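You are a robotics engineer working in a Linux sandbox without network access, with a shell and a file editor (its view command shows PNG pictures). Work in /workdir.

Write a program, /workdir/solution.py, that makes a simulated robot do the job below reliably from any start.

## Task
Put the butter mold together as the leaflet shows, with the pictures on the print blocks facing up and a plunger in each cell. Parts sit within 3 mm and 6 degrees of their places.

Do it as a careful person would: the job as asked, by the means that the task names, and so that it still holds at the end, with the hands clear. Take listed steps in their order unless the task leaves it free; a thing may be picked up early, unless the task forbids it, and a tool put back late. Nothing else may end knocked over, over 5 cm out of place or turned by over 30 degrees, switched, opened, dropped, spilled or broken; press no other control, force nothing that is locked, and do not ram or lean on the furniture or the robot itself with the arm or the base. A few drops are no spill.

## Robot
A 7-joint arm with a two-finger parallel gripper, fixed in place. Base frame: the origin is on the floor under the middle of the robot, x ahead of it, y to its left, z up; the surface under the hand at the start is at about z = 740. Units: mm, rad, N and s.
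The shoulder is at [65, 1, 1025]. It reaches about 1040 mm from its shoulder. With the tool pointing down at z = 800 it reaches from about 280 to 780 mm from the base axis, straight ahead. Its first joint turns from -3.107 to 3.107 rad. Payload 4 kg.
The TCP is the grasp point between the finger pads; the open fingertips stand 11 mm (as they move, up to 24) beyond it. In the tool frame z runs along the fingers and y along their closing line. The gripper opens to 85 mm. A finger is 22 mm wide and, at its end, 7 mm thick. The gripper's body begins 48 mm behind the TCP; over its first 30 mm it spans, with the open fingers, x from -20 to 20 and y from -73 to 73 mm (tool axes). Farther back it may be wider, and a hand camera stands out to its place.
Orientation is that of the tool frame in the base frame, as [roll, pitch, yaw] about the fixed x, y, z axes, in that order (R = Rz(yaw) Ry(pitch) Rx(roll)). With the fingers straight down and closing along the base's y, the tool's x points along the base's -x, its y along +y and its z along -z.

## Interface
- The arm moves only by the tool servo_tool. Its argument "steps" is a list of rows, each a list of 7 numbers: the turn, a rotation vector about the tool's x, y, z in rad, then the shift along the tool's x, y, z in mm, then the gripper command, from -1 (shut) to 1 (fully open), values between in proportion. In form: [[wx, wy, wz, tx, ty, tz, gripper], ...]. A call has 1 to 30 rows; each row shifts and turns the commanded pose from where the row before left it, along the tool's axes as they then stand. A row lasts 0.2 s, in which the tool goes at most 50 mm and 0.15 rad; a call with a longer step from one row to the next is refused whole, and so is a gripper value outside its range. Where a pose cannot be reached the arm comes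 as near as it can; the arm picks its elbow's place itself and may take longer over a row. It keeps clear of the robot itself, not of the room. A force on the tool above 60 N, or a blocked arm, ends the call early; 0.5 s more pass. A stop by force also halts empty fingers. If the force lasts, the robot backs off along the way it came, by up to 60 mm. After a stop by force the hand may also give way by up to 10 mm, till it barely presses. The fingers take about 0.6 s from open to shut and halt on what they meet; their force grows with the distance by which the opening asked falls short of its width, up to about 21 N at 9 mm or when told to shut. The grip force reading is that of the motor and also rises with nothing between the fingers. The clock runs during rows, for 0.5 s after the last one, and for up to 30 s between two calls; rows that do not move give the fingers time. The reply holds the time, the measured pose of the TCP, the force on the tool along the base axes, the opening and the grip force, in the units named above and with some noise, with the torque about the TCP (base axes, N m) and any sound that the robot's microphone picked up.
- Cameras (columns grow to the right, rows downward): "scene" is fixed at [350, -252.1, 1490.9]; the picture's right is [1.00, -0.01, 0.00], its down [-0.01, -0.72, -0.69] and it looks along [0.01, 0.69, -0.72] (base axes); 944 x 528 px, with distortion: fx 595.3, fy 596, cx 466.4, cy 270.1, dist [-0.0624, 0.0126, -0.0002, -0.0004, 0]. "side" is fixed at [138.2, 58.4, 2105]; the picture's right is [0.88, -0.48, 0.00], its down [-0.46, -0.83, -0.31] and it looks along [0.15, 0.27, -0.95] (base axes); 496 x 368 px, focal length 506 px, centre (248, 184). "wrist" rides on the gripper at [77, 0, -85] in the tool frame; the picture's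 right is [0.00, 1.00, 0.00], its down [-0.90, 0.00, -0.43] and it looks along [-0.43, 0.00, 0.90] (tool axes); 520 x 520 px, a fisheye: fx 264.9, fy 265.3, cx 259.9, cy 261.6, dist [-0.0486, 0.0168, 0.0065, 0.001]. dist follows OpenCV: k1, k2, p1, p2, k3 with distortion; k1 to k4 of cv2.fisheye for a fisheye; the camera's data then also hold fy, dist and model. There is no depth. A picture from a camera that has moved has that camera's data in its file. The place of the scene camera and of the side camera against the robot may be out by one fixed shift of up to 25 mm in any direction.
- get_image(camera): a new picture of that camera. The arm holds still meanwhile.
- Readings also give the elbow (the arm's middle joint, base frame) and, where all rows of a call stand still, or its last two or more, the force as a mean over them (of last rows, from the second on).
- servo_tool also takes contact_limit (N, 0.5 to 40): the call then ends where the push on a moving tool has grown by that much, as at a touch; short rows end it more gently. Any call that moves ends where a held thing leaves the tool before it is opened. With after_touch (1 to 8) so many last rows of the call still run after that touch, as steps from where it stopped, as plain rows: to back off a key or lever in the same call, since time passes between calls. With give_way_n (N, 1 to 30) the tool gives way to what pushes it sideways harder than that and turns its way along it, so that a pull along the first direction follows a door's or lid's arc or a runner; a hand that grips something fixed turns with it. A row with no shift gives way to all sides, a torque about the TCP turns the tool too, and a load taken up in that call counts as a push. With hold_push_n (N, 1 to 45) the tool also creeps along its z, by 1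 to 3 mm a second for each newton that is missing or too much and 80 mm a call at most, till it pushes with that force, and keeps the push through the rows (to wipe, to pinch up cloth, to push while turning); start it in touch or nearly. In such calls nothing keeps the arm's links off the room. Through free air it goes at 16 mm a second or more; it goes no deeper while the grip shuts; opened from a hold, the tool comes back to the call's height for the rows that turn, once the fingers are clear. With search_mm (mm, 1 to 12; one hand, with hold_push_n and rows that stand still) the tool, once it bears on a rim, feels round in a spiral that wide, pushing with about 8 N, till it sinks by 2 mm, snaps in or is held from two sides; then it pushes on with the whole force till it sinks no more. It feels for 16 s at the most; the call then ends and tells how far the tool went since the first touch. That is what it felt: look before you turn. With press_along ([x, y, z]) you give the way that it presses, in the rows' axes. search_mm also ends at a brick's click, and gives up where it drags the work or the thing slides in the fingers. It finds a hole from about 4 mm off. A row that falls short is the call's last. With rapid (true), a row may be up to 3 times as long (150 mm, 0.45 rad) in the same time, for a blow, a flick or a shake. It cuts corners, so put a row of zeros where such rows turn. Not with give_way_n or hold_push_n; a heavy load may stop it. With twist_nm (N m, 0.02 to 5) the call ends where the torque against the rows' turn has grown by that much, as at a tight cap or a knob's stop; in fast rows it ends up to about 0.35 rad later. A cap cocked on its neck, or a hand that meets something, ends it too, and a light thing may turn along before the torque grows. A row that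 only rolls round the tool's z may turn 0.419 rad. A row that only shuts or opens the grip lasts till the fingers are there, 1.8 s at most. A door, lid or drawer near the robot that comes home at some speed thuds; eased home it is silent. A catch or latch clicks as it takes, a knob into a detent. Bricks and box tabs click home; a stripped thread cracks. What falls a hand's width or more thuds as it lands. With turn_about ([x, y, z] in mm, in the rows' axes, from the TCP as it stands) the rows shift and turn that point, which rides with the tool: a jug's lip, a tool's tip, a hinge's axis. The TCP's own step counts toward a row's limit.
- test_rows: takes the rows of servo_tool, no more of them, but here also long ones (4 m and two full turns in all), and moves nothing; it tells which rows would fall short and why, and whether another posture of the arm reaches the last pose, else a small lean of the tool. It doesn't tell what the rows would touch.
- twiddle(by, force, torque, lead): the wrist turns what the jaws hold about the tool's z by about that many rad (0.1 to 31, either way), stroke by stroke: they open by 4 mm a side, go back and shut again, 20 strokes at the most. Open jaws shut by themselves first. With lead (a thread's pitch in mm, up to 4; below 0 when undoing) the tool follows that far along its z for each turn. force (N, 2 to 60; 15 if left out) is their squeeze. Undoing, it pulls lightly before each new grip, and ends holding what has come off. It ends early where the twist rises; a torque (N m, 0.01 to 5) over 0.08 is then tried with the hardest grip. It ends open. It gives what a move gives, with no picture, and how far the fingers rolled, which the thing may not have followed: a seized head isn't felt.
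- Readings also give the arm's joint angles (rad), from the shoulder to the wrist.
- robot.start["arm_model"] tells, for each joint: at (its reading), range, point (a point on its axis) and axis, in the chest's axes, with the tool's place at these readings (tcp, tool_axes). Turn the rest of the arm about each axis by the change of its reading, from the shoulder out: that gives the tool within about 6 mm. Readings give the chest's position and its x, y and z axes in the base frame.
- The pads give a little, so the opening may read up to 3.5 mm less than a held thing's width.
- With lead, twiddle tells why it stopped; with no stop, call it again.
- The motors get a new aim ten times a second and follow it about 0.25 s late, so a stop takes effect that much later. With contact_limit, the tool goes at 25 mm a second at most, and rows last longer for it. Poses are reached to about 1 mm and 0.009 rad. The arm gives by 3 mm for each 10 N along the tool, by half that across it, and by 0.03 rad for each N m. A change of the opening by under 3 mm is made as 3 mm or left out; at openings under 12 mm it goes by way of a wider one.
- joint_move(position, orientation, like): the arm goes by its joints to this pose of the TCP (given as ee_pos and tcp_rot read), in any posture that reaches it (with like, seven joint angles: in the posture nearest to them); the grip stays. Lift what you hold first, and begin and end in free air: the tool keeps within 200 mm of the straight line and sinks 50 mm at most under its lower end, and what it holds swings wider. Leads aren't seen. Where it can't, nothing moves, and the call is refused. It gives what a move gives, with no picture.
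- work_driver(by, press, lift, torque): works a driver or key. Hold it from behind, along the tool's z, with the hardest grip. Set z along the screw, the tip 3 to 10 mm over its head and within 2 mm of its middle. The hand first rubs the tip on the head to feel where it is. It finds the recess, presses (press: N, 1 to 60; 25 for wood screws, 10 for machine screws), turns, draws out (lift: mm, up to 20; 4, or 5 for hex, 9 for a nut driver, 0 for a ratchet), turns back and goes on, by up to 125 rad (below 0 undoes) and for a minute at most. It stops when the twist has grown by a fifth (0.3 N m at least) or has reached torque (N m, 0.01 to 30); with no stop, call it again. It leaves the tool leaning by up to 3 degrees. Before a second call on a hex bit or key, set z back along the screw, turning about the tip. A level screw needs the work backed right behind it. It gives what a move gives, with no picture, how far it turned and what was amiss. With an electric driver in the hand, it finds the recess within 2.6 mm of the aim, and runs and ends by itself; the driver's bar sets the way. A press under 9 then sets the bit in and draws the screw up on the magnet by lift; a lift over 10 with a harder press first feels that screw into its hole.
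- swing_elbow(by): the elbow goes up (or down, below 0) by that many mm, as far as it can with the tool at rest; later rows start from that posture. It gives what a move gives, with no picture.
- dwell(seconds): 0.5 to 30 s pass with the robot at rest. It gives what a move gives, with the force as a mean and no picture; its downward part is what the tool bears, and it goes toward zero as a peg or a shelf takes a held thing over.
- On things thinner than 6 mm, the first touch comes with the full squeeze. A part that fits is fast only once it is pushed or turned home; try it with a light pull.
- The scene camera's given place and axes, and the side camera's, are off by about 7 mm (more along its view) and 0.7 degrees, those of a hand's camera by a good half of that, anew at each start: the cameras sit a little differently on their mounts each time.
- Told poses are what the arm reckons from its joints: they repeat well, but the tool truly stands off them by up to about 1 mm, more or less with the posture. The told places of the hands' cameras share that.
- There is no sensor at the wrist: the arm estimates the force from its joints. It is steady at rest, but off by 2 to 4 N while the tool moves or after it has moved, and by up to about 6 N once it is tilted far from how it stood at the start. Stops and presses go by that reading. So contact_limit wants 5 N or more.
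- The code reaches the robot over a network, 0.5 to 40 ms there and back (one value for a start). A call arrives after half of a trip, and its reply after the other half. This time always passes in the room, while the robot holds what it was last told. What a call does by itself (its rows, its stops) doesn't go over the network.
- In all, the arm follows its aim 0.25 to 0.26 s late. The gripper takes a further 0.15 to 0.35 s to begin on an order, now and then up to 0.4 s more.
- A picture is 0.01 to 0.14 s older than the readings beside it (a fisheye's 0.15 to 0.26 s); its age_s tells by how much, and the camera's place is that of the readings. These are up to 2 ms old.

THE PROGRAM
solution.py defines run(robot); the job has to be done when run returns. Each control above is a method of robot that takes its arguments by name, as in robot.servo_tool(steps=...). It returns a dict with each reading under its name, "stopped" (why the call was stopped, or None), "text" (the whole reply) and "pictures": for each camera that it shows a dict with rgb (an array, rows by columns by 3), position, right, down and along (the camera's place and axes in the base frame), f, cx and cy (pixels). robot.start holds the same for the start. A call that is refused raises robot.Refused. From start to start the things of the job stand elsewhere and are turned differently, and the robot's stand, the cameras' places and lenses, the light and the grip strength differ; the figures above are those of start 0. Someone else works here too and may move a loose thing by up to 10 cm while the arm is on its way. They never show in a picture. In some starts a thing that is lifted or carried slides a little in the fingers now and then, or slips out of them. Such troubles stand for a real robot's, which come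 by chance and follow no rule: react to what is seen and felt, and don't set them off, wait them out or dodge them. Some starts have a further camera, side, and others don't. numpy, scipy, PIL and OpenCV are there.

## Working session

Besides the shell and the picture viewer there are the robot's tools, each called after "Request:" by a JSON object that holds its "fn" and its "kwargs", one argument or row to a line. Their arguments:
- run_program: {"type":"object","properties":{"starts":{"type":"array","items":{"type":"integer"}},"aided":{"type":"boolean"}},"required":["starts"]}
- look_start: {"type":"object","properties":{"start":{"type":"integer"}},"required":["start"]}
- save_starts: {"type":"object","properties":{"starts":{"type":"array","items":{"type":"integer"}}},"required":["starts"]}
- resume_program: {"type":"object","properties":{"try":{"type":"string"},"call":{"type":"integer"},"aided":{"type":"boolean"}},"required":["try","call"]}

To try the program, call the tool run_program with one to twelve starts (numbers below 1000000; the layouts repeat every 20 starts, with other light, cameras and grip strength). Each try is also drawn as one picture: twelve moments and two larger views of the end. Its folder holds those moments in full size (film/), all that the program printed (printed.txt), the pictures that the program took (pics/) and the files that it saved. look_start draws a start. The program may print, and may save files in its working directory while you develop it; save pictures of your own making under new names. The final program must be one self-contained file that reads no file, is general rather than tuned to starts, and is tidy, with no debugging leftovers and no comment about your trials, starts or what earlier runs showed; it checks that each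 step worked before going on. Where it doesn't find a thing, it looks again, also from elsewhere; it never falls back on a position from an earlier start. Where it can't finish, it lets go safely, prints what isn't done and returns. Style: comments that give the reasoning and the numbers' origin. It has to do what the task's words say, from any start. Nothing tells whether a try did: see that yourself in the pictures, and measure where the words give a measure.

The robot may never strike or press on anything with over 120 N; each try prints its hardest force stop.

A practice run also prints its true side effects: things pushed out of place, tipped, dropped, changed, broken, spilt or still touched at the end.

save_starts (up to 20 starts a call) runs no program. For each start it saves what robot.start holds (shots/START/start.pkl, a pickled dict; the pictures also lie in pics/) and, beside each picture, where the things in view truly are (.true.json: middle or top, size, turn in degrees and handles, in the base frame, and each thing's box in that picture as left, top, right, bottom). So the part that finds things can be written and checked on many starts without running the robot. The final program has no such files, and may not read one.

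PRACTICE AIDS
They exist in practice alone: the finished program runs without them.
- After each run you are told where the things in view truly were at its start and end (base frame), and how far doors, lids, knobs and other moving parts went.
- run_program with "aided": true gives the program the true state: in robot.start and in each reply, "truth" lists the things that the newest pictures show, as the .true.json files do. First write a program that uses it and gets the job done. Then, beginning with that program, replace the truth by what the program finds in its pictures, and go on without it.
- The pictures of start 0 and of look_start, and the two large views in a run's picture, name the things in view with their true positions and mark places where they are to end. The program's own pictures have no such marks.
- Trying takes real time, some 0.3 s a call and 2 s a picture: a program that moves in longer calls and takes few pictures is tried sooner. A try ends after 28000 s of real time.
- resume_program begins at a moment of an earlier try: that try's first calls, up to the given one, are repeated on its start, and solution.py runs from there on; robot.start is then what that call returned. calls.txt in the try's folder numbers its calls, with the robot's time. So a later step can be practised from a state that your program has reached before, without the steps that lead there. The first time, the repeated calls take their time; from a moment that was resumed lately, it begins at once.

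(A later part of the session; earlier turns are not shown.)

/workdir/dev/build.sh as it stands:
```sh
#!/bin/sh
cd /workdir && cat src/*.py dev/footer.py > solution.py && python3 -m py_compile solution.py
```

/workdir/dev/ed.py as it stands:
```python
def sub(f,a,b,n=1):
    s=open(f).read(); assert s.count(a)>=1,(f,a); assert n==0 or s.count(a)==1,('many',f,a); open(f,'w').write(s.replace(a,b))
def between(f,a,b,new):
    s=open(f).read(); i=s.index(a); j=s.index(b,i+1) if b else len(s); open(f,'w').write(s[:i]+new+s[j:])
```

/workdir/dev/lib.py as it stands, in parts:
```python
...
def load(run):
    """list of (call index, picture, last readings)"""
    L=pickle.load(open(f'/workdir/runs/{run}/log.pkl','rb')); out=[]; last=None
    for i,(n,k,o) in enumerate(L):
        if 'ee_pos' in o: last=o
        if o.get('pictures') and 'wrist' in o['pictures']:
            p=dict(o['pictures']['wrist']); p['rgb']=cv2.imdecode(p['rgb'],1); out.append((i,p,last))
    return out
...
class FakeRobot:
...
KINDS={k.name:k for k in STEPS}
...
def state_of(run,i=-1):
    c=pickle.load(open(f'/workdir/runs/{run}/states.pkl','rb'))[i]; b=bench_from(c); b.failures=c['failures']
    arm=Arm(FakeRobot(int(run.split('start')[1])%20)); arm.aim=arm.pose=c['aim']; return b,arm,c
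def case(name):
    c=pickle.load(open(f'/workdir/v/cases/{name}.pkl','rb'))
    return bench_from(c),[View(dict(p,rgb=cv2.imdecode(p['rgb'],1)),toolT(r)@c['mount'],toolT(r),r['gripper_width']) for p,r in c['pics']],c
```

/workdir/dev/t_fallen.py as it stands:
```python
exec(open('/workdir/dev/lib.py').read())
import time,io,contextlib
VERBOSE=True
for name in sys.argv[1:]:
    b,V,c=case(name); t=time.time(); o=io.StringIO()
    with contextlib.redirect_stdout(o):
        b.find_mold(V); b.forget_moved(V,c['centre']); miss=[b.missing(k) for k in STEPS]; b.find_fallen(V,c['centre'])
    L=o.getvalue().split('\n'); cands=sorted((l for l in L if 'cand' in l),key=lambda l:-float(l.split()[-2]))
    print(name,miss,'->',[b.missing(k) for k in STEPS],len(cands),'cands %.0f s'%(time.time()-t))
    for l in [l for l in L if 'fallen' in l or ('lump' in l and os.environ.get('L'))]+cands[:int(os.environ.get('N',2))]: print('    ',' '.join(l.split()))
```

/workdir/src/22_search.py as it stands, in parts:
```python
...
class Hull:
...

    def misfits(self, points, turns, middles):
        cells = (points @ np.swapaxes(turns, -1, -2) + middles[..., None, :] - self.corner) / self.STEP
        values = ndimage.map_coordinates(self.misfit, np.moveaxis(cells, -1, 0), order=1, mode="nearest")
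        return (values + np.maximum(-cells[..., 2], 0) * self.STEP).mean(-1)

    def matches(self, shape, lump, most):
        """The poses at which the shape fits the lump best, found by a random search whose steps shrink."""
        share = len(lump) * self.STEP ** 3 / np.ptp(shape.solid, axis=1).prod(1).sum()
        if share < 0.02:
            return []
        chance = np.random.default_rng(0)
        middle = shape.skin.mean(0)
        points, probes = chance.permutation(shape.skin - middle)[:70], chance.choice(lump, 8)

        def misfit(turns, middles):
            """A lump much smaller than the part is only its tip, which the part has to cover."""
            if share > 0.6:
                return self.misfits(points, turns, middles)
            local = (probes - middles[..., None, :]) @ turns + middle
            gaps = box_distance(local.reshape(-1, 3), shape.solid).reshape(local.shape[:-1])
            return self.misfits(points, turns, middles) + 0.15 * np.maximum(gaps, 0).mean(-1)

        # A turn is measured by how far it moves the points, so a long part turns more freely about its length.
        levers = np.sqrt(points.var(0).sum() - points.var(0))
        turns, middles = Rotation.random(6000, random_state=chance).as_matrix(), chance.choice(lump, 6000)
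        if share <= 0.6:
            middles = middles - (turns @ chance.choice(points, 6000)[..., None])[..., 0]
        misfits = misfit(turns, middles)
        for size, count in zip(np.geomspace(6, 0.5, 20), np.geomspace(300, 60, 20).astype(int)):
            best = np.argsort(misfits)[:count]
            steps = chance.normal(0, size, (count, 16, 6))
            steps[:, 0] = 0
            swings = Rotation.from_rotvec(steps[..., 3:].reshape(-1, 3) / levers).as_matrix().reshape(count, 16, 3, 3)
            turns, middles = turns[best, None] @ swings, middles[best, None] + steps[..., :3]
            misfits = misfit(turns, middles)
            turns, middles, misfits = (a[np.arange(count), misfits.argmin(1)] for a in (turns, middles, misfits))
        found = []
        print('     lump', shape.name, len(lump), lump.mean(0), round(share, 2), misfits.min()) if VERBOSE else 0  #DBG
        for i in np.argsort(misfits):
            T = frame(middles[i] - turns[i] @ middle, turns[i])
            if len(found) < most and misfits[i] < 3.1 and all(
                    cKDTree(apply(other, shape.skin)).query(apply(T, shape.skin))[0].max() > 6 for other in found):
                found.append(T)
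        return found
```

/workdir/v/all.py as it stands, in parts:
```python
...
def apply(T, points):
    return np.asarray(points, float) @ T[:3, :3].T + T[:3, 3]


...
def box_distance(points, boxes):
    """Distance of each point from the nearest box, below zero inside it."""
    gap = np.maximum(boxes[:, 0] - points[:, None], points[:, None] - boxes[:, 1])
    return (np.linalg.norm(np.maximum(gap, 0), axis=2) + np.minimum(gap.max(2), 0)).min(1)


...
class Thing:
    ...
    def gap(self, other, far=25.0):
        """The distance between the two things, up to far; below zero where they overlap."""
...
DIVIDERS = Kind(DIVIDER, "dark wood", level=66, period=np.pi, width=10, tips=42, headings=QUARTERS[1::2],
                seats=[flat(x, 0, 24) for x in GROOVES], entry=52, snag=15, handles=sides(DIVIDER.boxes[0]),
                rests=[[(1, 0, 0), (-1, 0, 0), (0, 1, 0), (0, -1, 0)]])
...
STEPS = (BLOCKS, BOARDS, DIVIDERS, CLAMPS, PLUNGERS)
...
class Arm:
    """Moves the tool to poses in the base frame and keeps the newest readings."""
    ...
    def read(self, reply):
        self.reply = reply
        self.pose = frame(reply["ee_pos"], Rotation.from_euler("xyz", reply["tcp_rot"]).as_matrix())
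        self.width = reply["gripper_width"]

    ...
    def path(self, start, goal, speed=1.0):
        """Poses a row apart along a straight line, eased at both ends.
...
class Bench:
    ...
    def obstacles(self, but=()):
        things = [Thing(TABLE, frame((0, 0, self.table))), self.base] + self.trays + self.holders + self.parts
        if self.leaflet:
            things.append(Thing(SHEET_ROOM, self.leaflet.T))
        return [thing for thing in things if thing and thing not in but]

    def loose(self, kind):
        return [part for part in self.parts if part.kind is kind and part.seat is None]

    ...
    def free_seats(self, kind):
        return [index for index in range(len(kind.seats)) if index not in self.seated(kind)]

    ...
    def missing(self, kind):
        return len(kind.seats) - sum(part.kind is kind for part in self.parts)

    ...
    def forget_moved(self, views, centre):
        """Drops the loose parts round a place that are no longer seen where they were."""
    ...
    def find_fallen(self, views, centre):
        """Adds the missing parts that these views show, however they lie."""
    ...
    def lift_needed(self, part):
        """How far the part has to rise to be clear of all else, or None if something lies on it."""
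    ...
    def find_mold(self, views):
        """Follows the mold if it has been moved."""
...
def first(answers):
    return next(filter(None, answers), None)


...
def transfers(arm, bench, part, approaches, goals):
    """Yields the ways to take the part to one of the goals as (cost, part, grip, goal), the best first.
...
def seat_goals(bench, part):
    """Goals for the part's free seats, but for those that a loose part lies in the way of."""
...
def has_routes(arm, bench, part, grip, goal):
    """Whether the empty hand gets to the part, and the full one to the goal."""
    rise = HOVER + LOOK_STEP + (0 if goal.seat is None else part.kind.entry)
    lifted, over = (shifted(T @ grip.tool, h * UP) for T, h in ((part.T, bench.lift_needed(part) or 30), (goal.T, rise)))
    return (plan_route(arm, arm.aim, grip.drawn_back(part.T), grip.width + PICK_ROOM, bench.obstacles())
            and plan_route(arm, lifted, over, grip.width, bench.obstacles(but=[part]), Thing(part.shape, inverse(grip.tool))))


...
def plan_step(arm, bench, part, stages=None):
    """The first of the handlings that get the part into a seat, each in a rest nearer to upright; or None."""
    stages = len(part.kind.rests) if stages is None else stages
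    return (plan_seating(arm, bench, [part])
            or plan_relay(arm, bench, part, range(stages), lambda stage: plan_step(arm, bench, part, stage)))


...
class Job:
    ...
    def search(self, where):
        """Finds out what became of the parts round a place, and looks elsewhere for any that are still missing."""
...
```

```bash
cd /workdir; export OMP_NUM_THREADS=1 OPENBLAS_NUM_THREADS=1; cat > /tmp/e.py <<'E'
exec(open('/workdir/dev/ed.py').read())
f='22_search.py'
between(f,"        # The hull's separate lumps, those","    def misfits(self",'''        # The separate lumps, those that most views agree on first.
        self.lumps = []
        for mask, most in ((sure, 4), (self.full, 1)):
            labels, _ = ndimage.label(mask)
            weights = np.bincount(labels.ravel(), (votes + 0.1 * hints) ** 3)[1:]
            self.lumps += [corner + self.STEP * np.argwhere(labels == 1 + i) for i in np.argsort(-weights)[:most]]

''')
E
(cd src && python3 /tmp/e.py); cat dev/all_hull.sh dev/t_hull.py; ls -la runs/*/cases.pkl | awk '$5>100{print $9}' | sed 's/runs.//; s/.cases.pkl//' | tr '\n' ' '; N=1 python3 dev/t_fallen.py plu2a div2b blo2 cla7 boa8 & N=1 python3 dev/t_fallen.py div8c boa11 div11 div14 div8a > /tmp/o2; wait; cat /tmp/o2
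```

```text
export OMP_NUM_THREADS=1 OPENBLAS_NUM_THREADS=1; cd /workdir
(for i in 0 2 4; do python3 dev/t_hull.py $i v > v/h$i.txt 2>&1; done) & (for i in 1 3 5; do python3 dev/t_hull.py $i v > v/h$i.txt 2>&1; done); wait
exec(open('/workdir/dev/lib.py').read())
import time
VERBOSE=len(sys.argv)>2
ims=[]
r=RUNS015[int(sys.argv[1])]; C=cases_of(r); V=views_of(r,C[0]['mount'])
# a bench that is carried on from case to case, without what the run's own finder added
added=[]; prev=None; kept=[]
for n,c in enumerate(C[:8]):
    b=bench_from(c); views=[V[i] for i in c['views']]
    if prev is None: first=[p for p in c['parts'] if b.leaflet and Thing(KINDS[p[0]].shape,p[1]).gap(b.obstacles()[-1])>0]
    b.parts=[p for p in b.parts if any(np.linalg.norm((p.T-q[1])[:3,3])<3 and q[0]==p.kind.name for q in first)]
    for p in kept:
        if b.missing(p.kind)>0: b.parts.append(p)
    prev=c; t=time.time(); print('case',n,[b.missing(k) for k in STEPS])
    b.forget_moved(views,c['centre']); before=list(b.parts); b.find_fallen(views,c['centre']); new=[p for p in b.parts if p not in before]; kept=[p for p in kept if p in b.parts]+new
    print('   left',[b.missing(k) for k in STEPS],round(time.time()-t))
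    for v in (views[3],views[0]):
        im=draw(v,[(p.shape,p.T) for p in new],[p for p in b.screens() if p not in new],k=2) if new else cv2.resize(v.rgb[:,:,::-1],None,fx=2,fy=2)
        q=v.project(np.r_[c['centre'][:2],760] if not new else apply(new[0].T,new[0].shape.bounds[0].mean(0)))*2
        ims.append(cv2.getRectSubPix(im,(400,400),tuple(q)))
sheet(ims,4,f'/workdir/v/h{sys.argv[1]}.png')
015_start20 015_start21 015_start23 015_start24 015_start28 015_start29 016_start26 016_start38 016_start40 024_start44 024_start45 024_start46 024_start47 024_start54 032_start62 032_start68 032_start71 033_start75 034_start79 034_start80 034_start81 034_start84 036_start80 037_start100 037_start102 037_start103 037_start105 038_start0 038_start12 038_start15 038_start3 038_start6 038_start9 039_start0 039_start12 039_start15 039_start3 039_start6 040_start11 040_start14 040_start17 040_start2 040_start7 040_start8 plu2a [0, 0, 0, 0, 1] -> [0, 0, 0, 0, 0] 20 cands 19 s
     fallen plunger [407.61 474.09 821.98] [0.63 0.58 0.51] 0.76 False None
     cand plunger [407.61 474.09 821.98] [0.63 0.58 0.51] (638, 801) 0.76 -2.6
div2b [0, 0, 1, 0, 0] -> [0, 0, 0, 0, 0] 40 cands 30 s
     fallen divider [504.18 386.82 804.08] [-0.01 0.64 0.77] 0.69 False None
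     cand divider [473.18 358.26 855.25] [-0.01 -0.64 -0.77] (664, 921) 0.69 -2.9
blo2 [1, 0, 0, 0, 0] -> [0, 0, 0, 0, 0] 8 cands 12 s
     fallen block [477.06 399.6 761.15] [0.1 0.01 1. ] 0.77 False None
     cand block [478.53 398.36 781.06] [ 0.1 -0.01 -1. ] (420, 509) 0.77 -0.8
cla7 [0, 0, 0, 1, 0] -> [0, 0, 0, 0, 0] 7 cands 16 s
     fallen clamp [594.79 508.35 785.14] [ 0.52 -0.34 -0.78] 0.78 False None
     cand clamp [594.79 508.35 785.14] [ 0.52 -0.34 -0.78] (1045, 1306) 0.78 -5.3
boa8 [0, 1, 2, 0, 0] -> [0, 0, 1, 0, 0] 181 cands 123 s
     fallen board [146.92 615.99 759.3 ] [ 0.07 -0.93 0.35] 0.96 False None
     fallen divider [205.15 681.86 745.76] [-0.22 0. 0.97] 0.74 False None
     cand board [146.92 615.99 759.3 ] [ 0.07 -0.93 0.35] (1341, 1353) 0.96 -0.3
div8c [0, 0, 1, 0, 0] -> [0, 0, 0, 0, 0] 56 cands 38 s
     fallen divider [220.54 402.05 812.48] [ 0.08 -0.72 0.69] 0.83 False None
     cand divider [220.54 402.05 812.48] [ 0.08 -0.72 0.69] (726, 835) 0.83 -0.2
boa11 [0, 1, 1, 0, 0] -> [0, 0, 0, 0, 0] 117 cands 88 s
     fallen board [357.37 413.27 771.2 ] [ 0.03 -0.96 -0.28] 0.93 False None
     fallen divider [333.38 543.13 743.17] [ 0. -0. 1.] 0.84 True None
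     cand board [357.37 413.27 771.2 ] [ 0.03 -0.96 -0.28] (1653, 1740) 0.93 -1.1
div11 [0, 0, 1, 0, 0] -> [0, 0, 0, 0, 0] 9 cands 15 s
     fallen divider [451.5 484.77 744.23] [1. 0. 0.01] 0.93 False None
     cand divider [419. 426.99 744.93] [ 1. -0. -0.01] (706, 719) 0.93 -0.0
div14 [0, 0, 3, 0, 0] -> [0, 0, 0, 0, 0] 148 cands 97 s
     fallen divider [180.24 479.8 751.56] [0.99 0.1 0.09] 0.79 False None
     fallen divider [191.08 534.14 743.17] [ 0. -0. 1.] 0.83 True None
     fallen divider [156.04 492.51 743.98] [0.14 0. 0.99] 0.75 False None
     cand divider [191.3 533.95 809.75] [ 0. 0.01 -1. ] (730, 841) 0.83 0.1
div8a [0, 0, 1, 0, 0] -> [0, 0, 1, 0, 0] 53 cands 32 s
     cand divider [306.56 528.84 818.16] [ 0.99 0.13 -0.03] (281, 608) 0.43 -2.0
```

```bash
cd /workdir; export OMP_NUM_THREADS=1 OPENBLAS_NUM_THREADS=1; cat > /tmp/e.py <<'E'
exec(open('/workdir/dev/ed.py').read())
f='22_search.py'
between(f,"    def misfits(self","        found = []",'''    def misfits(self, points, turns, middles):
        cells = (points @ np.swapaxes(turns, -1, -2) + middles[..., None, :] - self.corner) / self.STEP
        values = ndimage.map_coordinates(self.misfit, np.moveaxis(cells, -1, 0), order=1, mode="nearest")
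        return (values + np.maximum(-cells[..., 2], 0) * self.STEP).mean(-1)

    def matches(self, shape, lump, most):
        """The poses at which the shape fits the lump best, found by a random search whose steps shrink."""
        share = len(lump) * self.STEP ** 3 / np.ptp(shape.solid, axis=1).prod(1).sum()
        if share < 0.02:
            return []
        chance = np.random.default_rng(0)
        middle = shape.skin.mean(0)
        points, probes = chance.permutation(shape.skin - middle)[:70], chance.choice(lump, 8)
        turns, middles = Rotation.random(6000, random_state=chance).as_matrix(), chance.choice(lump, 6000)
        # A lump much smaller than the part can only be a tip of it: it lies off the middle, and has to be covered.
        tip = share < 0.6
        if tip:
            middles -= (turns @ chance.choice(points, 6000)[..., None])[..., 0]

        def misfits_of(turns, middles):
            local = (probes - middles[..., None, :]) @ turns + middle
            gaps = box_distance(local.reshape(-1, 3), shape.solid).reshape(local.shape[:-1])
            return self.misfits(points, turns, middles) + 0.15 * tip * np.maximum(gaps, 0).mean(-1)

        # A turn is measured by how far it moves the points, so a long part turns more freely about its length.
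        levers = np.sqrt(points.var(0).sum() - points.var(0))
        misfits = misfits_of(turns, middles)
        for size, count in zip(np.geomspace(6, 0.5, 20), np.geomspace(300, 60, 20).astype(int)):
            best = np.argsort(misfits)[:count]
            steps = chance.normal(0, size, (count, 16, 6))
            steps[:, 0] = 0
            swings = Rotation.from_rotvec(steps[..., 3:].reshape(-1, 3) / levers).as_matrix().reshape(count, 16, 3, 3)
            turns, middles = turns[best, None] @ swings, middles[best, None] + steps[..., :3]
            misfits = misfits_of(turns, middles)
            turns, middles, misfits = (a[np.arange(count), misfits.argmin(1)] for a in (turns, middles, misfits))
''')
E
(cd src && python3 /tmp/e.py)
cat > dev/grab_all.py <<'E'
"""Keeps every explore case in which the run found a part that was not level (or was level but new), as v/reg/*.pkl"""
import pickle,glob,os,sys,numpy as np
os.makedirs('/workdir/v/reg',exist_ok=True)
for d in sorted(glob.glob('/workdir/runs/0[2-9]*')):
    run=os.path.basename(d)
    if run[:3] not in sys.argv[1:] or not os.path.exists(d+'/cases.pkl'): continue
    C=pickle.load(open(d+'/cases.pkl','rb')); keep=[]
    for i,c in enumerate(C):
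        new=[p for p in c.get('after',[]) if not any(q[0]==p[0] and np.linalg.norm((q[1]-p[1])[:3,3])<4 for q in c['parts']) and p[2] is None and p[1][2,2]<0.99999]
        if new: keep.append((i,c,new))
    if not keep: continue
    L=pickle.load(open(d+'/log.pkl','rb'))
    for i,c,new in keep[:4]:
        c['new']=new; c['pics']=[(L[k][2]['pictures']['wrist'],next({x:o[x] for x in('ee_pos','tcp_rot','gripper_width')} for _,_,o in L[k::-1] if 'ee_pos' in o)) for k in c['views']]
        pickle.dump(c,open(f'/workdir/v/reg/{run}_{i}.pkl','wb'))
    L=None
E
python3 dev/grab_all.py 024 032 033 034 036 037 038 039; ls v/reg | wc -l
cat > dev/t_reg.py <<'E'
exec(open('/workdir/dev/lib.py').read())
import time,io,contextlib
for f in sorted(glob.glob('/workdir/v/reg/*.pkl'))[int(sys.argv[1])::2]:
    name=os.path.basename(f)[:-4]; b,V,c=case('../reg/'+name); t=time.time()
    with contextlib.redirect_stdout(io.StringIO()):
        b.find_mold(V); b.forget_moved(V,c['centre']); before=list(b.parts); b.find_fallen(V,c['centre'])
    got=[p for p in b.parts if p not in before]; out=[]
    for n,T,_ in c['new']:
        m=apply(T,KINDS[n].shape.bounds[0].mean(0)); d=min([np.linalg.norm(p.middle-m) for p in got if p.kind.name==n],default=99); out.append('%s %.1f'%(n,d))
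    print(name,out,'got',len(got),'missing',sum(b.missing(k) for k in STEPS),'%.0f s'%(time.time()-t),flush=True)
E
(python3 dev/t_reg.py 0 > /tmp/r0 2>&1 & python3 dev/t_reg.py 1 > /tmp/r1 2>&1; wait); sort /tmp/r0 /tmp/r1
```

```text
31
024_start44_0 ['block 0.0'] got 1 missing 0 17 s
024_start54_0 ['block 0.0'] got 1 missing 0 14 s
032_start62_1 ['block 3.5'] got 1 missing 0 17 s
032_start68_0 ['block 0.0'] got 1 missing 0 13 s
033_start75_0 ['board 0.0'] got 1 missing 0 28 s
034_start79_1 ['clamp 0.1'] got 1 missing 0 16 s
034_start79_3 ['plunger 0.0'] got 1 missing 0 17 s
034_start80_0 ['block 0.0'] got 1 missing 0 11 s
034_start81_0 ['block 0.0'] got 1 missing 0 11 s
034_start81_2 ['divider 0.1', 'divider 0.0'] got 2 missing 0 39 s
034_start84_0 ['divider 0.0'] got 1 missing 0 16 s
036_start80_0 ['divider 0.1', 'divider 0.0', 'divider 0.2'] got 3 missing 1 64 s
038_start0_1 ['board 0.1'] got 1 missing 0 35 s
038_start0_29 ['board 0.0'] got 1 missing 0 35 s
038_start0_30 ['block 0.0'] got 1 missing 0 12 s
038_start12_0 ['board 0.0'] got 1 missing 0 21 s
038_start15_2 ['board 0.0'] got 1 missing 0 35 s
038_start3_15 ['board 0.0'] got 1 missing 0 22 s
038_start3_4 ['board 351.8'] got 1 missing 0 19 s
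038_start6_0 ['board 0.0'] got 1 missing 0 19 s
038_start9_0 ['board 0.0'] got 2 missing 2 77 s
038_start9_10 ['divider 0.4', 'divider 0.0'] got 2 missing 0 31 s
038_start9_2 ['divider 0.1'] got 1 missing 1 33 s
038_start9_7 ['board 0.0'] got 1 missing 1 54 s
039_start0_1 ['board 0.0'] got 1 missing 0 19 s
039_start12_0 ['board 0.0'] got 2 missing 0 52 s
039_start15_0 ['board 0.0'] got 1 missing 0 19 s
039_start3_0 ['block 0.0'] got 1 missing 0 8 s
039_start3_1 ['board 0.1'] got 1 missing 0 19 s
039_start6_0 ['board 0.0'] got 1 missing 0 18 s
039_start6_2 ['board 0.0'] got 1 missing 0 18 s
```

```bash
cd /workdir; export OMP_NUM_THREADS=1 OPENBLAS_NUM_THREADS=1; N=3 python3 dev/t_fallen.py ../reg/038_start3_4 ../reg/032_start62_1; python3 - <<'E'
import pickle,numpy as np
np.set_printoptions(precision=2,suppress=True)
for n in ('038_start3_4','032_start62_1'):
    c=pickle.load(open(f'/workdir/v/reg/{n}.pkl','rb')); print(c['centre'],c['base'][:3,3],[(p[0],p[1][:3,3],p[1][2,:3]) for p in c['new']],[(p[0],p[1][:3,3],p[2]) for p in c['parts'] if p[0]==c['new'][0][0]])
E
```

```text
../reg/038_start3_4 [0, 1, 0, 0, 0] -> [0, 0, 0, 0, 0] 24 cands 23 s
     fallen board [230.22 541.77 757.66] [-0. -0.96 0.28] 0.71 False None
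     cand board [230.22 541.77 757.66] [-0. -0.96 0.28] (764, 1031) 0.71 -0.2
     cand board [183.54 579.88 772.72] [-0. -0.97 -0.24] (732, 1043) 0.68 -0.5
     cand board [479.63 337.03 779.45] [ 0.08 -0.04 1. ] (77, 108) 0.52 -0.2
../reg/032_start62_1 [1, 0, 0, 0, 0] -> [0, 0, 0, 0, 0] 13 cands 15 s
     fallen block [401.48 478.09 762.4 ] [ 0.13 -0.02 0.99] 0.64 False None
     cand block [402.65 476.42 779.13] [ 0.04 0.04 -1. ] (184, 248) 0.64 -1.3
     cand block [403.82 476.47 759.11] [-0.04 -0.03 1. ] (184, 248) 0.64 -1.1
     cand block [401.48 478.09 762.4 ] [ 0.13 -0.02 0.99] (202, 274) 0.64 -1.1
[308.92 727.87 639.47] [489.56 312.94 739.34] [('board', array([476.98, 339.44, 766.29]), array([ 0.01, -0.05,  1.  ]))] [('board', array([178.44, 585.11, 743.5 ]), None)]
[403.68 476.95 769.24] [457.53 417.11 739.73] [('block', array([403.47, 476.12, 759.04]), array([-0.04, -0.03,  1.  ]))] [('block', array([511.53, 356.74, 758.83]), 0), ('block', array([475.53, 396.99, 758.83]), 1), ('block', array([439.53, 437.24, 758.83]), 2)]
```

```bash
cd /workdir; export OMP_NUM_THREADS=1 OPENBLAS_NUM_THREADS=1; cat > dev/t_onmold.py <<'E'
exec(open('/workdir/dev/lib.py').read())
import time,io,contextlib,re
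for name in sys.argv[1:]:
    b,V,c=case(name); t=time.time()
    with contextlib.redirect_stdout(io.StringIO()):
        b.find_mold(V); b.forget_moved(V,c['centre']); before=list(b.parts); b.find_fallen(V,c['centre'])
    arm=Arm(FakeRobot(int(re.search(r'\d+',name).group())%20)); arm.aim=arm.pose=V[-1].tool
    for p in [p for p in b.parts if p not in before]:
        t=time.time(); plan=plan_step(arm,b,p)
        print(name,p.kind.name,'lift',b.lift_needed(p),'gap',round(min(p.gap(o) for o in b.obstacles(but=[p])),1),plan and ('seat',plan[2].seat,'to',plan[2].T[:3,3],plan[2].T[2,:3],'width',plan[1].width,'cost',round(plan[1].cost,2),'lean',round(np.arccos(-(p.T@plan[1].tool)[2,2]),2),round(np.arccos(min(1,-(plan[2].T@plan[1].tool)[2,2])),2)),'%.0f s'%(time.time()-t),flush=True)
E
python3 dev/t_onmold.py plu2a plu11a cla14a & python3 dev/t_onmold.py div2a div8c > /tmp/o2; wait; cat /tmp/o2
```

```text
plu2a plunger lift 40 gap -2.6 ('seat', 3, 'to', array([404.45, 478.38, 778.91]), array([-0., -0.,  1.]), 'width', 16, 'cost', 0.0, 'lean', 0.62, 0.45) 0 s
plu11a plunger lift 40 gap -3.0 ('seat', None, 'to', array([517.12, 148.27, 739.17]), array([0., 0., 1.]), 'width', 15.86, 'cost', 0.1, 'lean', 0.53, 0.79) 18 s
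cla14a clamp lift 40 gap -0.2 ('seat', 1, 'to', array([422.35, 525.7 , 786.77]), array([ 0., -0.,  1.]), 'width', 14, 'cost', 0.0, 'lean', 0.35, 0.3) 0 s
div2a divider lift 20 gap -3.0 ('seat', 1, 'to', array([494.49, 377.69, 763.81]), array([-0., -0.,  1.]), 'width', 10, 'cost', 0.0, 'lean', 0.39, 0.3) 0 s
div8c divider lift 20 gap -0.2 ('seat', 1, 'to', array([234.18, 442.99, 763.37]), array([-0.,  0.,  1.]), 'width', 10, 'cost', 0.0, 'lean', 0.82, 0.0) 0 s
```

```bash
cd /workdir; mkdir -p bak/src9; cp src/*.py bak/src9/; tail -2 runs/040_start2/solution.py; sh dev/build.sh; tail -1 runs/040_start2/solution.py >> solution.py; tail -2 solution.py; cat dev/brief.py; cat dev/ev.py
```

```text
        open("time.txt", "w").write("%.0f s real, %.0f s cpu\n" % (_tm.time() - t, _tm.process_time() - c))
INJECT.update(block=1,board=1,divider=1,clamp=1,plunger=1,p=0.3,rows=(4,24))
        open("time.txt", "w").write("%.0f s real, %.0f s cpu\n" % (_tm.time() - t, _tm.process_time() - c))
INJECT.update(block=1,board=1,divider=1,clamp=1,plunger=1,p=0.3,rows=(4,24))
import sys,glob,re
# one line per part: slides, attempts, events
for d in sorted(glob.glob(f'/workdir/runs/{sys.argv[1]}*')):
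    print('==',d.split('/')[-1],open(d+'/time.txt').read().strip()); cur=None; out=['']
    for l in open(d+'/dbg.txt'):
        m=re.match(r'(\w+) to (\w+).*lean (\S+).*call (\d+)',l)
        if m: out.append(f'{m[1][:3]}{m[2][0]}@{m[4]}'+(f'L{m[3]}' if float(m[3])>0.01 else '')); continue
        v=[float(x) for x in re.findall(r'-?\d+\.\d*',l)]
        if 'in hand' in l and (abs(v[2])>1.5 or abs(v[4])>15 or abs(v[0])>1): out[-1]+=f' slid({v[0]},{v[2]},{v[4]:.0f})'
        if l.startswith('   after') and v[2]>2: out[-1]+=f' stop{v[2]:.0f}'
        if 'rubbed' in l: out[-1]+=f'>{v[2]:.0f}'
        if l.startswith(('Hitch','Not','   forget','   fallen','   move stop','   unseat','INJECT')) or ' drag ' in l or (l.startswith('   check') and 'None' in l): out[-1]+=' ['+re.sub(' +',' ',l.strip())[:90]+']'
    print(' | '.join(out)[:2500])
import sys,re
# events from the first hitch on, repeats folded
d=f'/workdir/runs/{sys.argv[1]}'; out=[]; a=int(sys.argv[2]) if len(sys.argv)>2 else 0; n=int(sys.argv[3]) if len(sys.argv)>3 else 2500; call=0
for l in open(d+'/dbg.txt'):
    m=re.search(r'call (\d+)',l)
    if m: call=int(m[1])
    if call<a: continue
    m=re.match(r'(\w+) to (\w+) lean (\S+).*call (\d+) width (\S+).*end lean (\S+)',l)
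    if m: out.append(f'\n{m[1][:3]}{m[2][0]}@{m[4]} L{m[3]}>{m[6]} w{m[5][:4]}'); continue
    v=[float(x) for x in re.findall(r'-?\d+\.\d*',l)]
    if 'in hand' in l and (abs(v[2])>1.5 or abs(v[4])>15 or abs(v[0])>1): out.append(f' slid({v[0]},{v[2]},{v[4]:.0f})')
    if l.startswith('   after') and v[2]>2: out.append(f' stop{v[2]:.0f}')
    if l.startswith(('Hitch','Not','   forget','   fallen','   move stop','INJECT')) or ' drag ' in l or (l.startswith('   check') and 'None' in l): out.append(' ['+re.sub(' +',' ',l.strip())[:100]+']')
    if l.startswith('   missing'): out.append(' m'+''.join(re.findall(r'\d',l)[:5])+f'@{call}')
print(''.join(out)[:n])
```

Request:
{"fn": "run_program", "kwargs": {
  "starts": [2,8,11,14]
}}

```text
start 2: the program ran to its end; ended at 942 s after 497 calls; force stops 0; side effects: none; picture: runs/042_start2/film.png
truly, at the start (base frame, mm): marble mold base middle [458.0, 417.0, 752.0], turned -48.0 degrees; print block middle [509.0, 137.0, 754.0], turned -47.0 degrees; print block middle [560.0, 185.0, 754.0], turned -47.0 degrees; print block middle [611.0, 233.0, 754.0], turned -47.0 degrees; print block middle [775.0, 309.0, 750.0], turned -100.0 degrees; grooved side board middle [136.0, 664.0, 775.0], turned 43.0 degrees; grooved side board middle [177.0, 620.0, 775.0], turned 43.0 degrees; mold divider middle [152.0, 487.0, 777.0], turned 43.0 degrees; mold divider middle [192.0, 524.0, 777.0], turned 43.0 degrees; mold divider middle [232.0, 562.0, 777.0], turned 43.0 degrees; mold divider middle [272.0, 600.0, 777.0], turned 43.0 degrees; mold divider middle [312.0, 638.0, 777.0], turned 43.0 degrees; mold clamp middle [679.0, 48.0, 769.0], turned 73.0 degrees; mold clamp middle [736.0, 144.0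, 771.0], turned -47.0 degrees; butter plunger middle [547.0, 89.0, 780.0], turned 141.0 degrees; butter plunger middle [613.0, 128.0, 780.0], turned -47.0 degrees
truly, at the end (base frame, mm): marble mold base middle [458.0, 417.0, 752.0], turned -48.0 degrees; print block middle [440.0, 438.0, 769.0], turned -48.0 degrees; print block middle [477.0, 397.0, 769.0], turned -48.0 degrees; print block middle [513.0, 357.0, 769.0], turned -48.0 degrees; print block middle [404.0, 478.0, 769.0], turned -138.0 degrees; grooved side board middle [438.0, 398.0, 785.0], turned -48.0 degrees; grooved side board middle [479.0, 436.0, 785.0], turned 132.0 degrees; mold divider middle [531.0, 337.0, 797.0], turned -48.0 degrees; mold divider middle [495.0, 377.0, 797.0], turned -48.0 degrees; mold divider middle [422.0, 458.0, 797.0], turned -48.0 degrees; mold divider middle [459.0, 418.0, 797.0], turned -48.0 degrees; mold divider middle [387.0, 498.0, 797.0], turned -47.0 degrees; mold clamp middle [371.0, 515.0, 815.0], turned 132.0 degrees; mold clamp middle [546.0, 319.0, 815.0], turned -48.0 degrees; butter plunger middle [441.0, 438.0, 815.0], turned -48.0 degrees; butter plunger middle [477.0, 397.0, 815.0], turned -47.0 degrees
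INJECT at row 8
Hitch: a block slipped out
INJECT at row 19
Hitch: a divider slipped out
INJECT at row 17
Hitch: a plunger slipped out

start 8: the program ran to its end; ended at 808 s after 369 calls; force stops 0; side effects: none; picture: runs/042_start8/film.png
truly, at the start (base frame, mm): marble mold base middle [272.0, 481.0, 752.0], turned 45.0 degrees; print block middle [412.0, 175.0, 754.0], turned -46.0 degrees; print block middle [462.0, 224.0, 754.0], turned -46.0 degrees; print block middle [512.0, 273.0, 754.0], turned -46.0 degrees; print block middle [668.0, 399.0, 750.0], turned -135.0 degrees; grooved side board middle [30.0, 715.0, 775.0], turned 41.0 degrees; grooved side board middle [70.0, 670.0, 775.0], turned 41.0 degrees; mold divider middle [40.0, 537.0, 777.0], turned 41.0 degrees; mold divider middle [81.0, 573.0, 777.0], turned 41.0 degrees; mold divider middle [123.0, 609.0, 777.0], turned 41.0 degrees; mold divider middle [164.0, 646.0, 777.0], turned 41.0 degrees; mold divider middle [205.0, 682.0, 777.0], turned 41.0 degrees; mold clamp middle [542.0, 79.0, 771.0], turned 89.0 degrees; mold clamp middle [643.0, 150.0, 771.0], turned 132.0 degrees; butter plunger middle [466.0, 119.0, 780.0], turned -46.0 degrees; butter plunger middle [516.0, 168.0, 780.0], turned -46.0 degrees
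truly, at the end (base frame, mm): marble mold base middle [272.0, 481.0, 752.0], turned 45.0 degrees; print block middle [253.0, 462.0, 769.0], turned -45.0 degrees; print block middle [291.0, 500.0, 769.0], turned -45.0 degrees; print block middle [329.0, 539.0, 769.0], turned -45.0 degrees; print block middle [216.0, 423.0, 769.0], turned -135.0 degrees; grooved side board middle [252.0, 501.0, 785.0], turned -135.0 degrees; grooved side board middle [292.0, 461.0, 785.0], turned 45.0 degrees; mold divider middle [40.0, 537.0, 777.0], turned 41.0 degrees; mold divider middle [234.0, 443.0, 797.0], turned 45.0 degrees; mold divider middle [196.0, 405.0, 797.0], turned 44.0 degrees; mold divider middle [462.0, 204.0, 749.0], turned -20.0 degrees; mold divider middle [272.0, 481.0, 797.0], turned 44.0 degrees; mold clamp middle [542.0, 79.0, 771.0], turned 89.0 degrees; mold clamp middle [643.0, 150.0, 771.0], turned 132.0 degrees; butter plunger middle [466.0, 119.0, 780.0], turned -46.0 degrees; butter plunger middle [516.0, 168.0, 780.0], turned -46.0 degrees
INJECT at row 19
Hitch: a board slipped out
INJECT at row 9
Hitch: a divider slipped out
Not done: no divider can be taken. Not in place: 2 of the dividers, 2 of the clamps, 4 of the plungers.

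start 11: the program ran to its end; ended at 2134 s after 991 calls; force stops 0; side effects: none; picture: runs/042_start11/film.png
truly, at the start (base frame, mm): marble mold base middle [477.0, 308.0, 752.0], turned -16.0 degrees; print block middle [535.0, 37.0, 754.0], turned -45.0 degrees; print block middle [584.0, 86.0, 754.0], turned -45.0 degrees; print block middle [634.0, 136.0, 754.0], turned -45.0 degrees; print block middle [837.0, 209.0, 750.0], turned 126.0 degrees; grooved side board middle [165.0, 570.0, 775.0], turned 41.0 degrees; grooved side board middle [204.0, 524.0, 775.0], turned 41.0 degrees; mold divider middle [172.0, 392.0, 777.0], turned 41.0 degrees; mold divider middle [214.0, 428.0, 777.0], turned 41.0 degrees; mold divider middle [256.0, 464.0, 777.0], turned 41.0 degrees; mold divider middle [298.0, 499.0, 777.0], turned 41.0 degrees; mold divider middle [339.0, 535.0, 777.0], turned 41.0 degrees; mold clamp middle [669.0, -41.0, 771.0], turned -45.0 degrees; mold clamp middle [738.0, -12.0, 771.0], turned -46.0 degrees; butter plunger middle [578.0, -7.0, 780.0], turned -22.0 degrees; butter plunger middle [639.0, 31.0, 780.0], turned -45.0 degrees
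truly, at the end (base frame, mm): marble mold base middle [477.0, 308.0, 752.0], turned -16.0 degrees; print block middle [555.0, 287.0, 769.0], turned -16.0 degrees; print block middle [451.0, 316.0, 769.0], turned -16.0 degrees; print block middle [503.0, 301.0, 769.0], turned -16.0 degrees; print block middle [399.0, 330.0, 769.0], turned 74.0 degrees; grooved side board middle [469.0, 281.0, 785.0], turned -16.0 degrees; grooved side board middle [484.0, 335.0, 785.0], turned 164.0 degrees; mold divider middle [581.0, 279.0, 797.0], turned -16.0 degrees; mold divider middle [425.0, 323.0, 797.0], turned -16.0 degrees; mold divider middle [529.0, 293.0, 797.0], turned -16.0 degrees; mold divider middle [373.0, 338.0, 797.0], turned 164.0 degrees; mold divider middle [476.0, 308.0, 797.0], turned 164.0 degrees; mold clamp middle [603.0, 273.0, 815.0], turned -16.0 degrees; mold clamp middle [351.0, 344.0, 815.0], turned -16.0 degrees; butter plunger middle [502.0, 301.0, 815.0], turned -16.0 degrees; butter plunger middle [555.0, 286.0, 815.0], turned -16.0 degrees
INJECT at row 10
Hitch: a block slipped out
INJECT at row 13
Hitch: a board slipped out
Hitch: the arm was held up
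INJECT at row 9
Hitch: a divider slipped out
Hitch: a plunger is not where it was
INJECT at row 12
Hitch: a plunger slipped out

start 14: the program ran to its end; ended at 1562 s after 791 calls; force stops 0; side effects: none; picture: runs/042_start14/film.png
truly, at the start (base frame, mm): marble mold base middle [322.0, 442.0, 752.0], turned -141.0 degrees; print block middle [508.0, 138.0, 754.0], turned -42.0 degrees; print block middle [555.0, 190.0, 754.0], turned -42.0 degrees; print block middle [602.0, 241.0, 754.0], turned -42.0 degrees; print block middle [728.0, 323.0, 750.0], turned -96.0 degrees; grooved side board middle [134.0, 669.0, 775.0], turned 45.0 degrees; grooved side board middle [177.0, 626.0, 775.0], turned 45.0 degrees; mold divider middle [156.0, 492.0, 777.0], turned 45.0 degrees; mold divider middle [194.0, 531.0, 777.0], turned 45.0 degrees; mold divider middle [233.0, 570.0, 777.0], turned 45.0 degrees; mold divider middle [272.0, 609.0, 777.0], turned 45.0 degrees; mold divider middle [311.0, 648.0, 777.0], turned 45.0 degrees; mold clamp middle [645.0, 66.0, 771.0], turned -42.0 degrees; mold clamp middle [785.0, 217.0, 769.0], turned 105.0 degrees; butter plunger middle [565.0, 85.0, 780.0], turned -42.0 degrees; butter plunger middle [612.0, 137.0, 780.0], turned -42.0 degrees
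truly, at the end (base frame, mm): marble mold base middle [322.0, 442.0, 752.0], turned -141.0 degrees; print block middle [259.0, 391.0, 769.0], turned 39.0 degrees; print block middle [301.0, 426.0, 769.0], turned 39.0 degrees; print block middle [385.0, 494.0, 769.0], turned -51.0 degrees; print block middle [343.0, 459.0, 769.0], turned -51.0 degrees; grooved side board middle [340.0, 421.0, 785.0], turned 39.0 degrees; grooved side board middle [304.0, 464.0, 785.0], turned -141.0 degrees; mold divider middle [322.0, 443.0, 797.0], turned 39.0 degrees; mold divider middle [238.0, 374.0, 797.0], turned 39.0 degrees; mold divider middle [363.0, 477.0, 797.0], turned -141.0 degrees; mold divider middle [280.0, 408.0, 797.0], turned 39.0 degrees; mold divider middle [405.0, 511.0, 797.0], turned 39.0 degrees; mold clamp middle [221.0, 360.0, 815.0], turned -141.0 degrees; mold clamp middle [423.0, 526.0, 815.0], turned 39.0 degrees; butter plunger middle [260.0, 391.0, 815.0], turned 39.0 degrees; butter plunger middle [385.0, 494.0, 815.0], turned 129.0 degrees
INJECT at row 8
Hitch: a block slipped out
INJECT at row 7
Hitch: a board slipped out
INJECT at row 9
Hitch: a divider slipped out
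INJECT at row 15
Hitch: a clamp slipped out
INJECT at row 16
Hitch: a plunger slipped out
```

```bash
cd /workdir; export OMP_NUM_THREADS=1 OPENBLAS_NUM_THREADS=1; python3 dev/ev.py 042_start8; echo; python3 dev/ev.py 042_start11 0 2200; cat > /tmp/a.py <<'E'
exec(open('/workdir/dev/lib.py').read())
b,arm,c=state_of('042_start8')
for p in b.parts:
    if p.seat is None: print(p.kind.name,p.T[:3,3],p.T[2,:3],b.lift_needed(p))
print(arm.aim, b.free_seats(DIVIDERS))
for p in b.loose(DIVIDERS): print(len(seat_goals(b,p)), [ (round(w[0],2), w[3].seat, bool(has_routes(arm,b,*w[1:]))) for w in itertools.islice(transfers(arm,b,p,p.kind.grips,seat_goals(b,p)),8)])
E
python3 /tmp/a.py
```

```text
blo3@40 L0.0>0.0 w42 stop4
blo2@59 L0.0>0.0 w42 stop3
blo1@79 L0.0>0.0 w42
blo0@96 L0.15>0.15 w42
boa0@123 L0.0>0.0 w12
boa1@147 L0.15>0.15 w12 [INJECT at row 19] [Hitch: a board slipped out] [forget divider [123.4 609.5 743.5] 317 990] [fallen board [149. 619.4 756.4] [0.1 0.4 0.9] 0.93 False None] m00100@174 [fallen divider [124.3 611.3 745.1] [-0.2 -0. 1. ] 0.82 False None] m00000@188
boaN@197 L0.43>0.26 w12.1 m00000@231
boa1@231 L0.0>0.0 w12
div0@264 L0.16>0.0 w10
div1@281 L0.0>0.0 w10 [INJECT at row 9] [Hitch: a divider slipped out] m00100@307 m00000@321
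div1@330 L0.0>0.0 w10
div2@348 L0.0>0.0 w10 [Not done: no divider can be taken. Not in place: 2 of the dividers, 2 of the clamps, 4 of the plunge]


blo2@40 L0.0>0.0 w42
blo3@57 L0.0>0.0 w42 [INJECT at row 10] [Hitch: a block slipped out] [fallen block [406.1 328.8 761.3] [0. 0.1 1. ] 0.86 False None] m00000@85
blo1@85 L0.12>0.0 w42
blo0@103 L0.0>0.0 w42
blo3@122 L0.45>0.45 w42
boa1@151 L0.0>0.0 w12
boa0@175 L0.0>0.0 w12 [INJECT at row 13] [Hitch: a board slipped out] [forget divider [339.9 535.4 743.4] 377 1055] [fallen board [322.3 446.5 756. ] [-0. 0.9 0.3] 0.94 False None] [fallen divider [334.9 539.8 744.1] [ 0.1 -0. 1. ] 0.84 False None] m00000@201
divN@210 L0.0>0.0 w10 m00000@244
divN@244 L0.0>0.0 w10 m00000@277
divN@277 L0.0>0.0 w10 m00000@310
boaN@310 L0.43>1.31 w62.2 [forget board [419.3 490.4 885.3] 194 1004] [fallen board [311.4 566.7 807. ] [-0. 0.5 -0.9] 0.87 False None] m00000@340
divN@340 L0.0>0.0 w10 [forget divider [334.7 540. 744. ] 358 719] [fallen divider [331.8 543. 744.1] [0.2 0. 1. ] 0.71 False None] m00000@373
divN@373 L0.0>0.0 w10 m00000@407
divN@407 L0.0>0.0 w10 m00000@440
divN@440 L0.16>0.0 w52.8 [forget board [311.3 566.8 807. ] 462 2579] m01000@473 [fallen board [344.5 596.1 756.6] [0. 1. 0.1] 0.94 False None] m00000@487
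boaN@487 L0.79>0.79 w62.2 m00000@521
boaN@521 L0.52>1.05 w12.1 [move stop: fell short [1.862, 0.295, 0.771, 2.157, 0.344, 0.686, -1.573]] [Hitch: the arm was held up] m00000@561
boa0@561 L0.0>0.0 w12
div0@595 L0.0>0.0 w10
div1@612 L0.0>0.0 w10 [INJECT at row 9] [Hitch: a divider slipped out] [forget divider [457. 429.3 739.4] 184 899] [fallen divider [527. 446.2 744.5] [-1. -0. 0.] 0.93 False None] [fallen divider [420.2 490.5 744.8] [-1. -0. 0.] 0.89 False None] m00000@637
divN@646 L0.51>1.05 w52.8 m00000@680
divN@680 L0.26>1.31 w52.8 m00000@717
div4@717 L0.0>0.0 w10
div1@736 L0.0>0.0 w10
div3@754 L0.0>0.0 w10
div2@771 L0.0>0.0 w10
cla0@798 L0.0>0.0 w14
cla1@821 L0.0>0.0 w14
plu1@853 L0.0>0.0 w16 [Hitch: a plunger is not where it was] [forget plunger [689.5 80.6 743.4] 9 743] [fallen plunger [691.1 160.5 743.4] [-0. 0. 1.] 0.89 True None] m00000@873
plu3@873 L0.0>0.0 w16
plu1@890 L0.0>0.0 w16 [INJECT at row 12] [Hitch: a plunger slipped out] [fallen plunger [511.2 304.2 818.2] [-0.5 -0.7 0.5] 0.81 False None] m00000@915
plu0@924 L0.5>0.6 w16
plu1@941 L0.0>0.0 
divider [ 41.04 536.66 743.45] [-0.  0.  1.] 80
plunger [516.72 167.77 743.45] [ 0. -0.  1.] 20
plunger [581.37 284.22 743.45] [ 0. -0.  1.] 20
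plunger [466.71 118.74 743.45] [-0. -0.  1.] 20
plunger [648.74 248.24 743.45] [ 0. -0.  1.] 20
clamp [643.78 149.51 743.45] [-0. -0.  1.] 20
clamp [541.86  79.07 743.45] [-0. -0.  1.] 20
divider [ 41.27 535.94 743.77] [-0.01  0.    1.  ] 80
[[  0.7   -0.71   0.   272.22]
 [ -0.71  -0.7   -0.   481.37]
 [  0.    -0.    -1.   878.78]
 [  0.     0.     0.     1.  ]] [3, 4]
4 []
4 []
```

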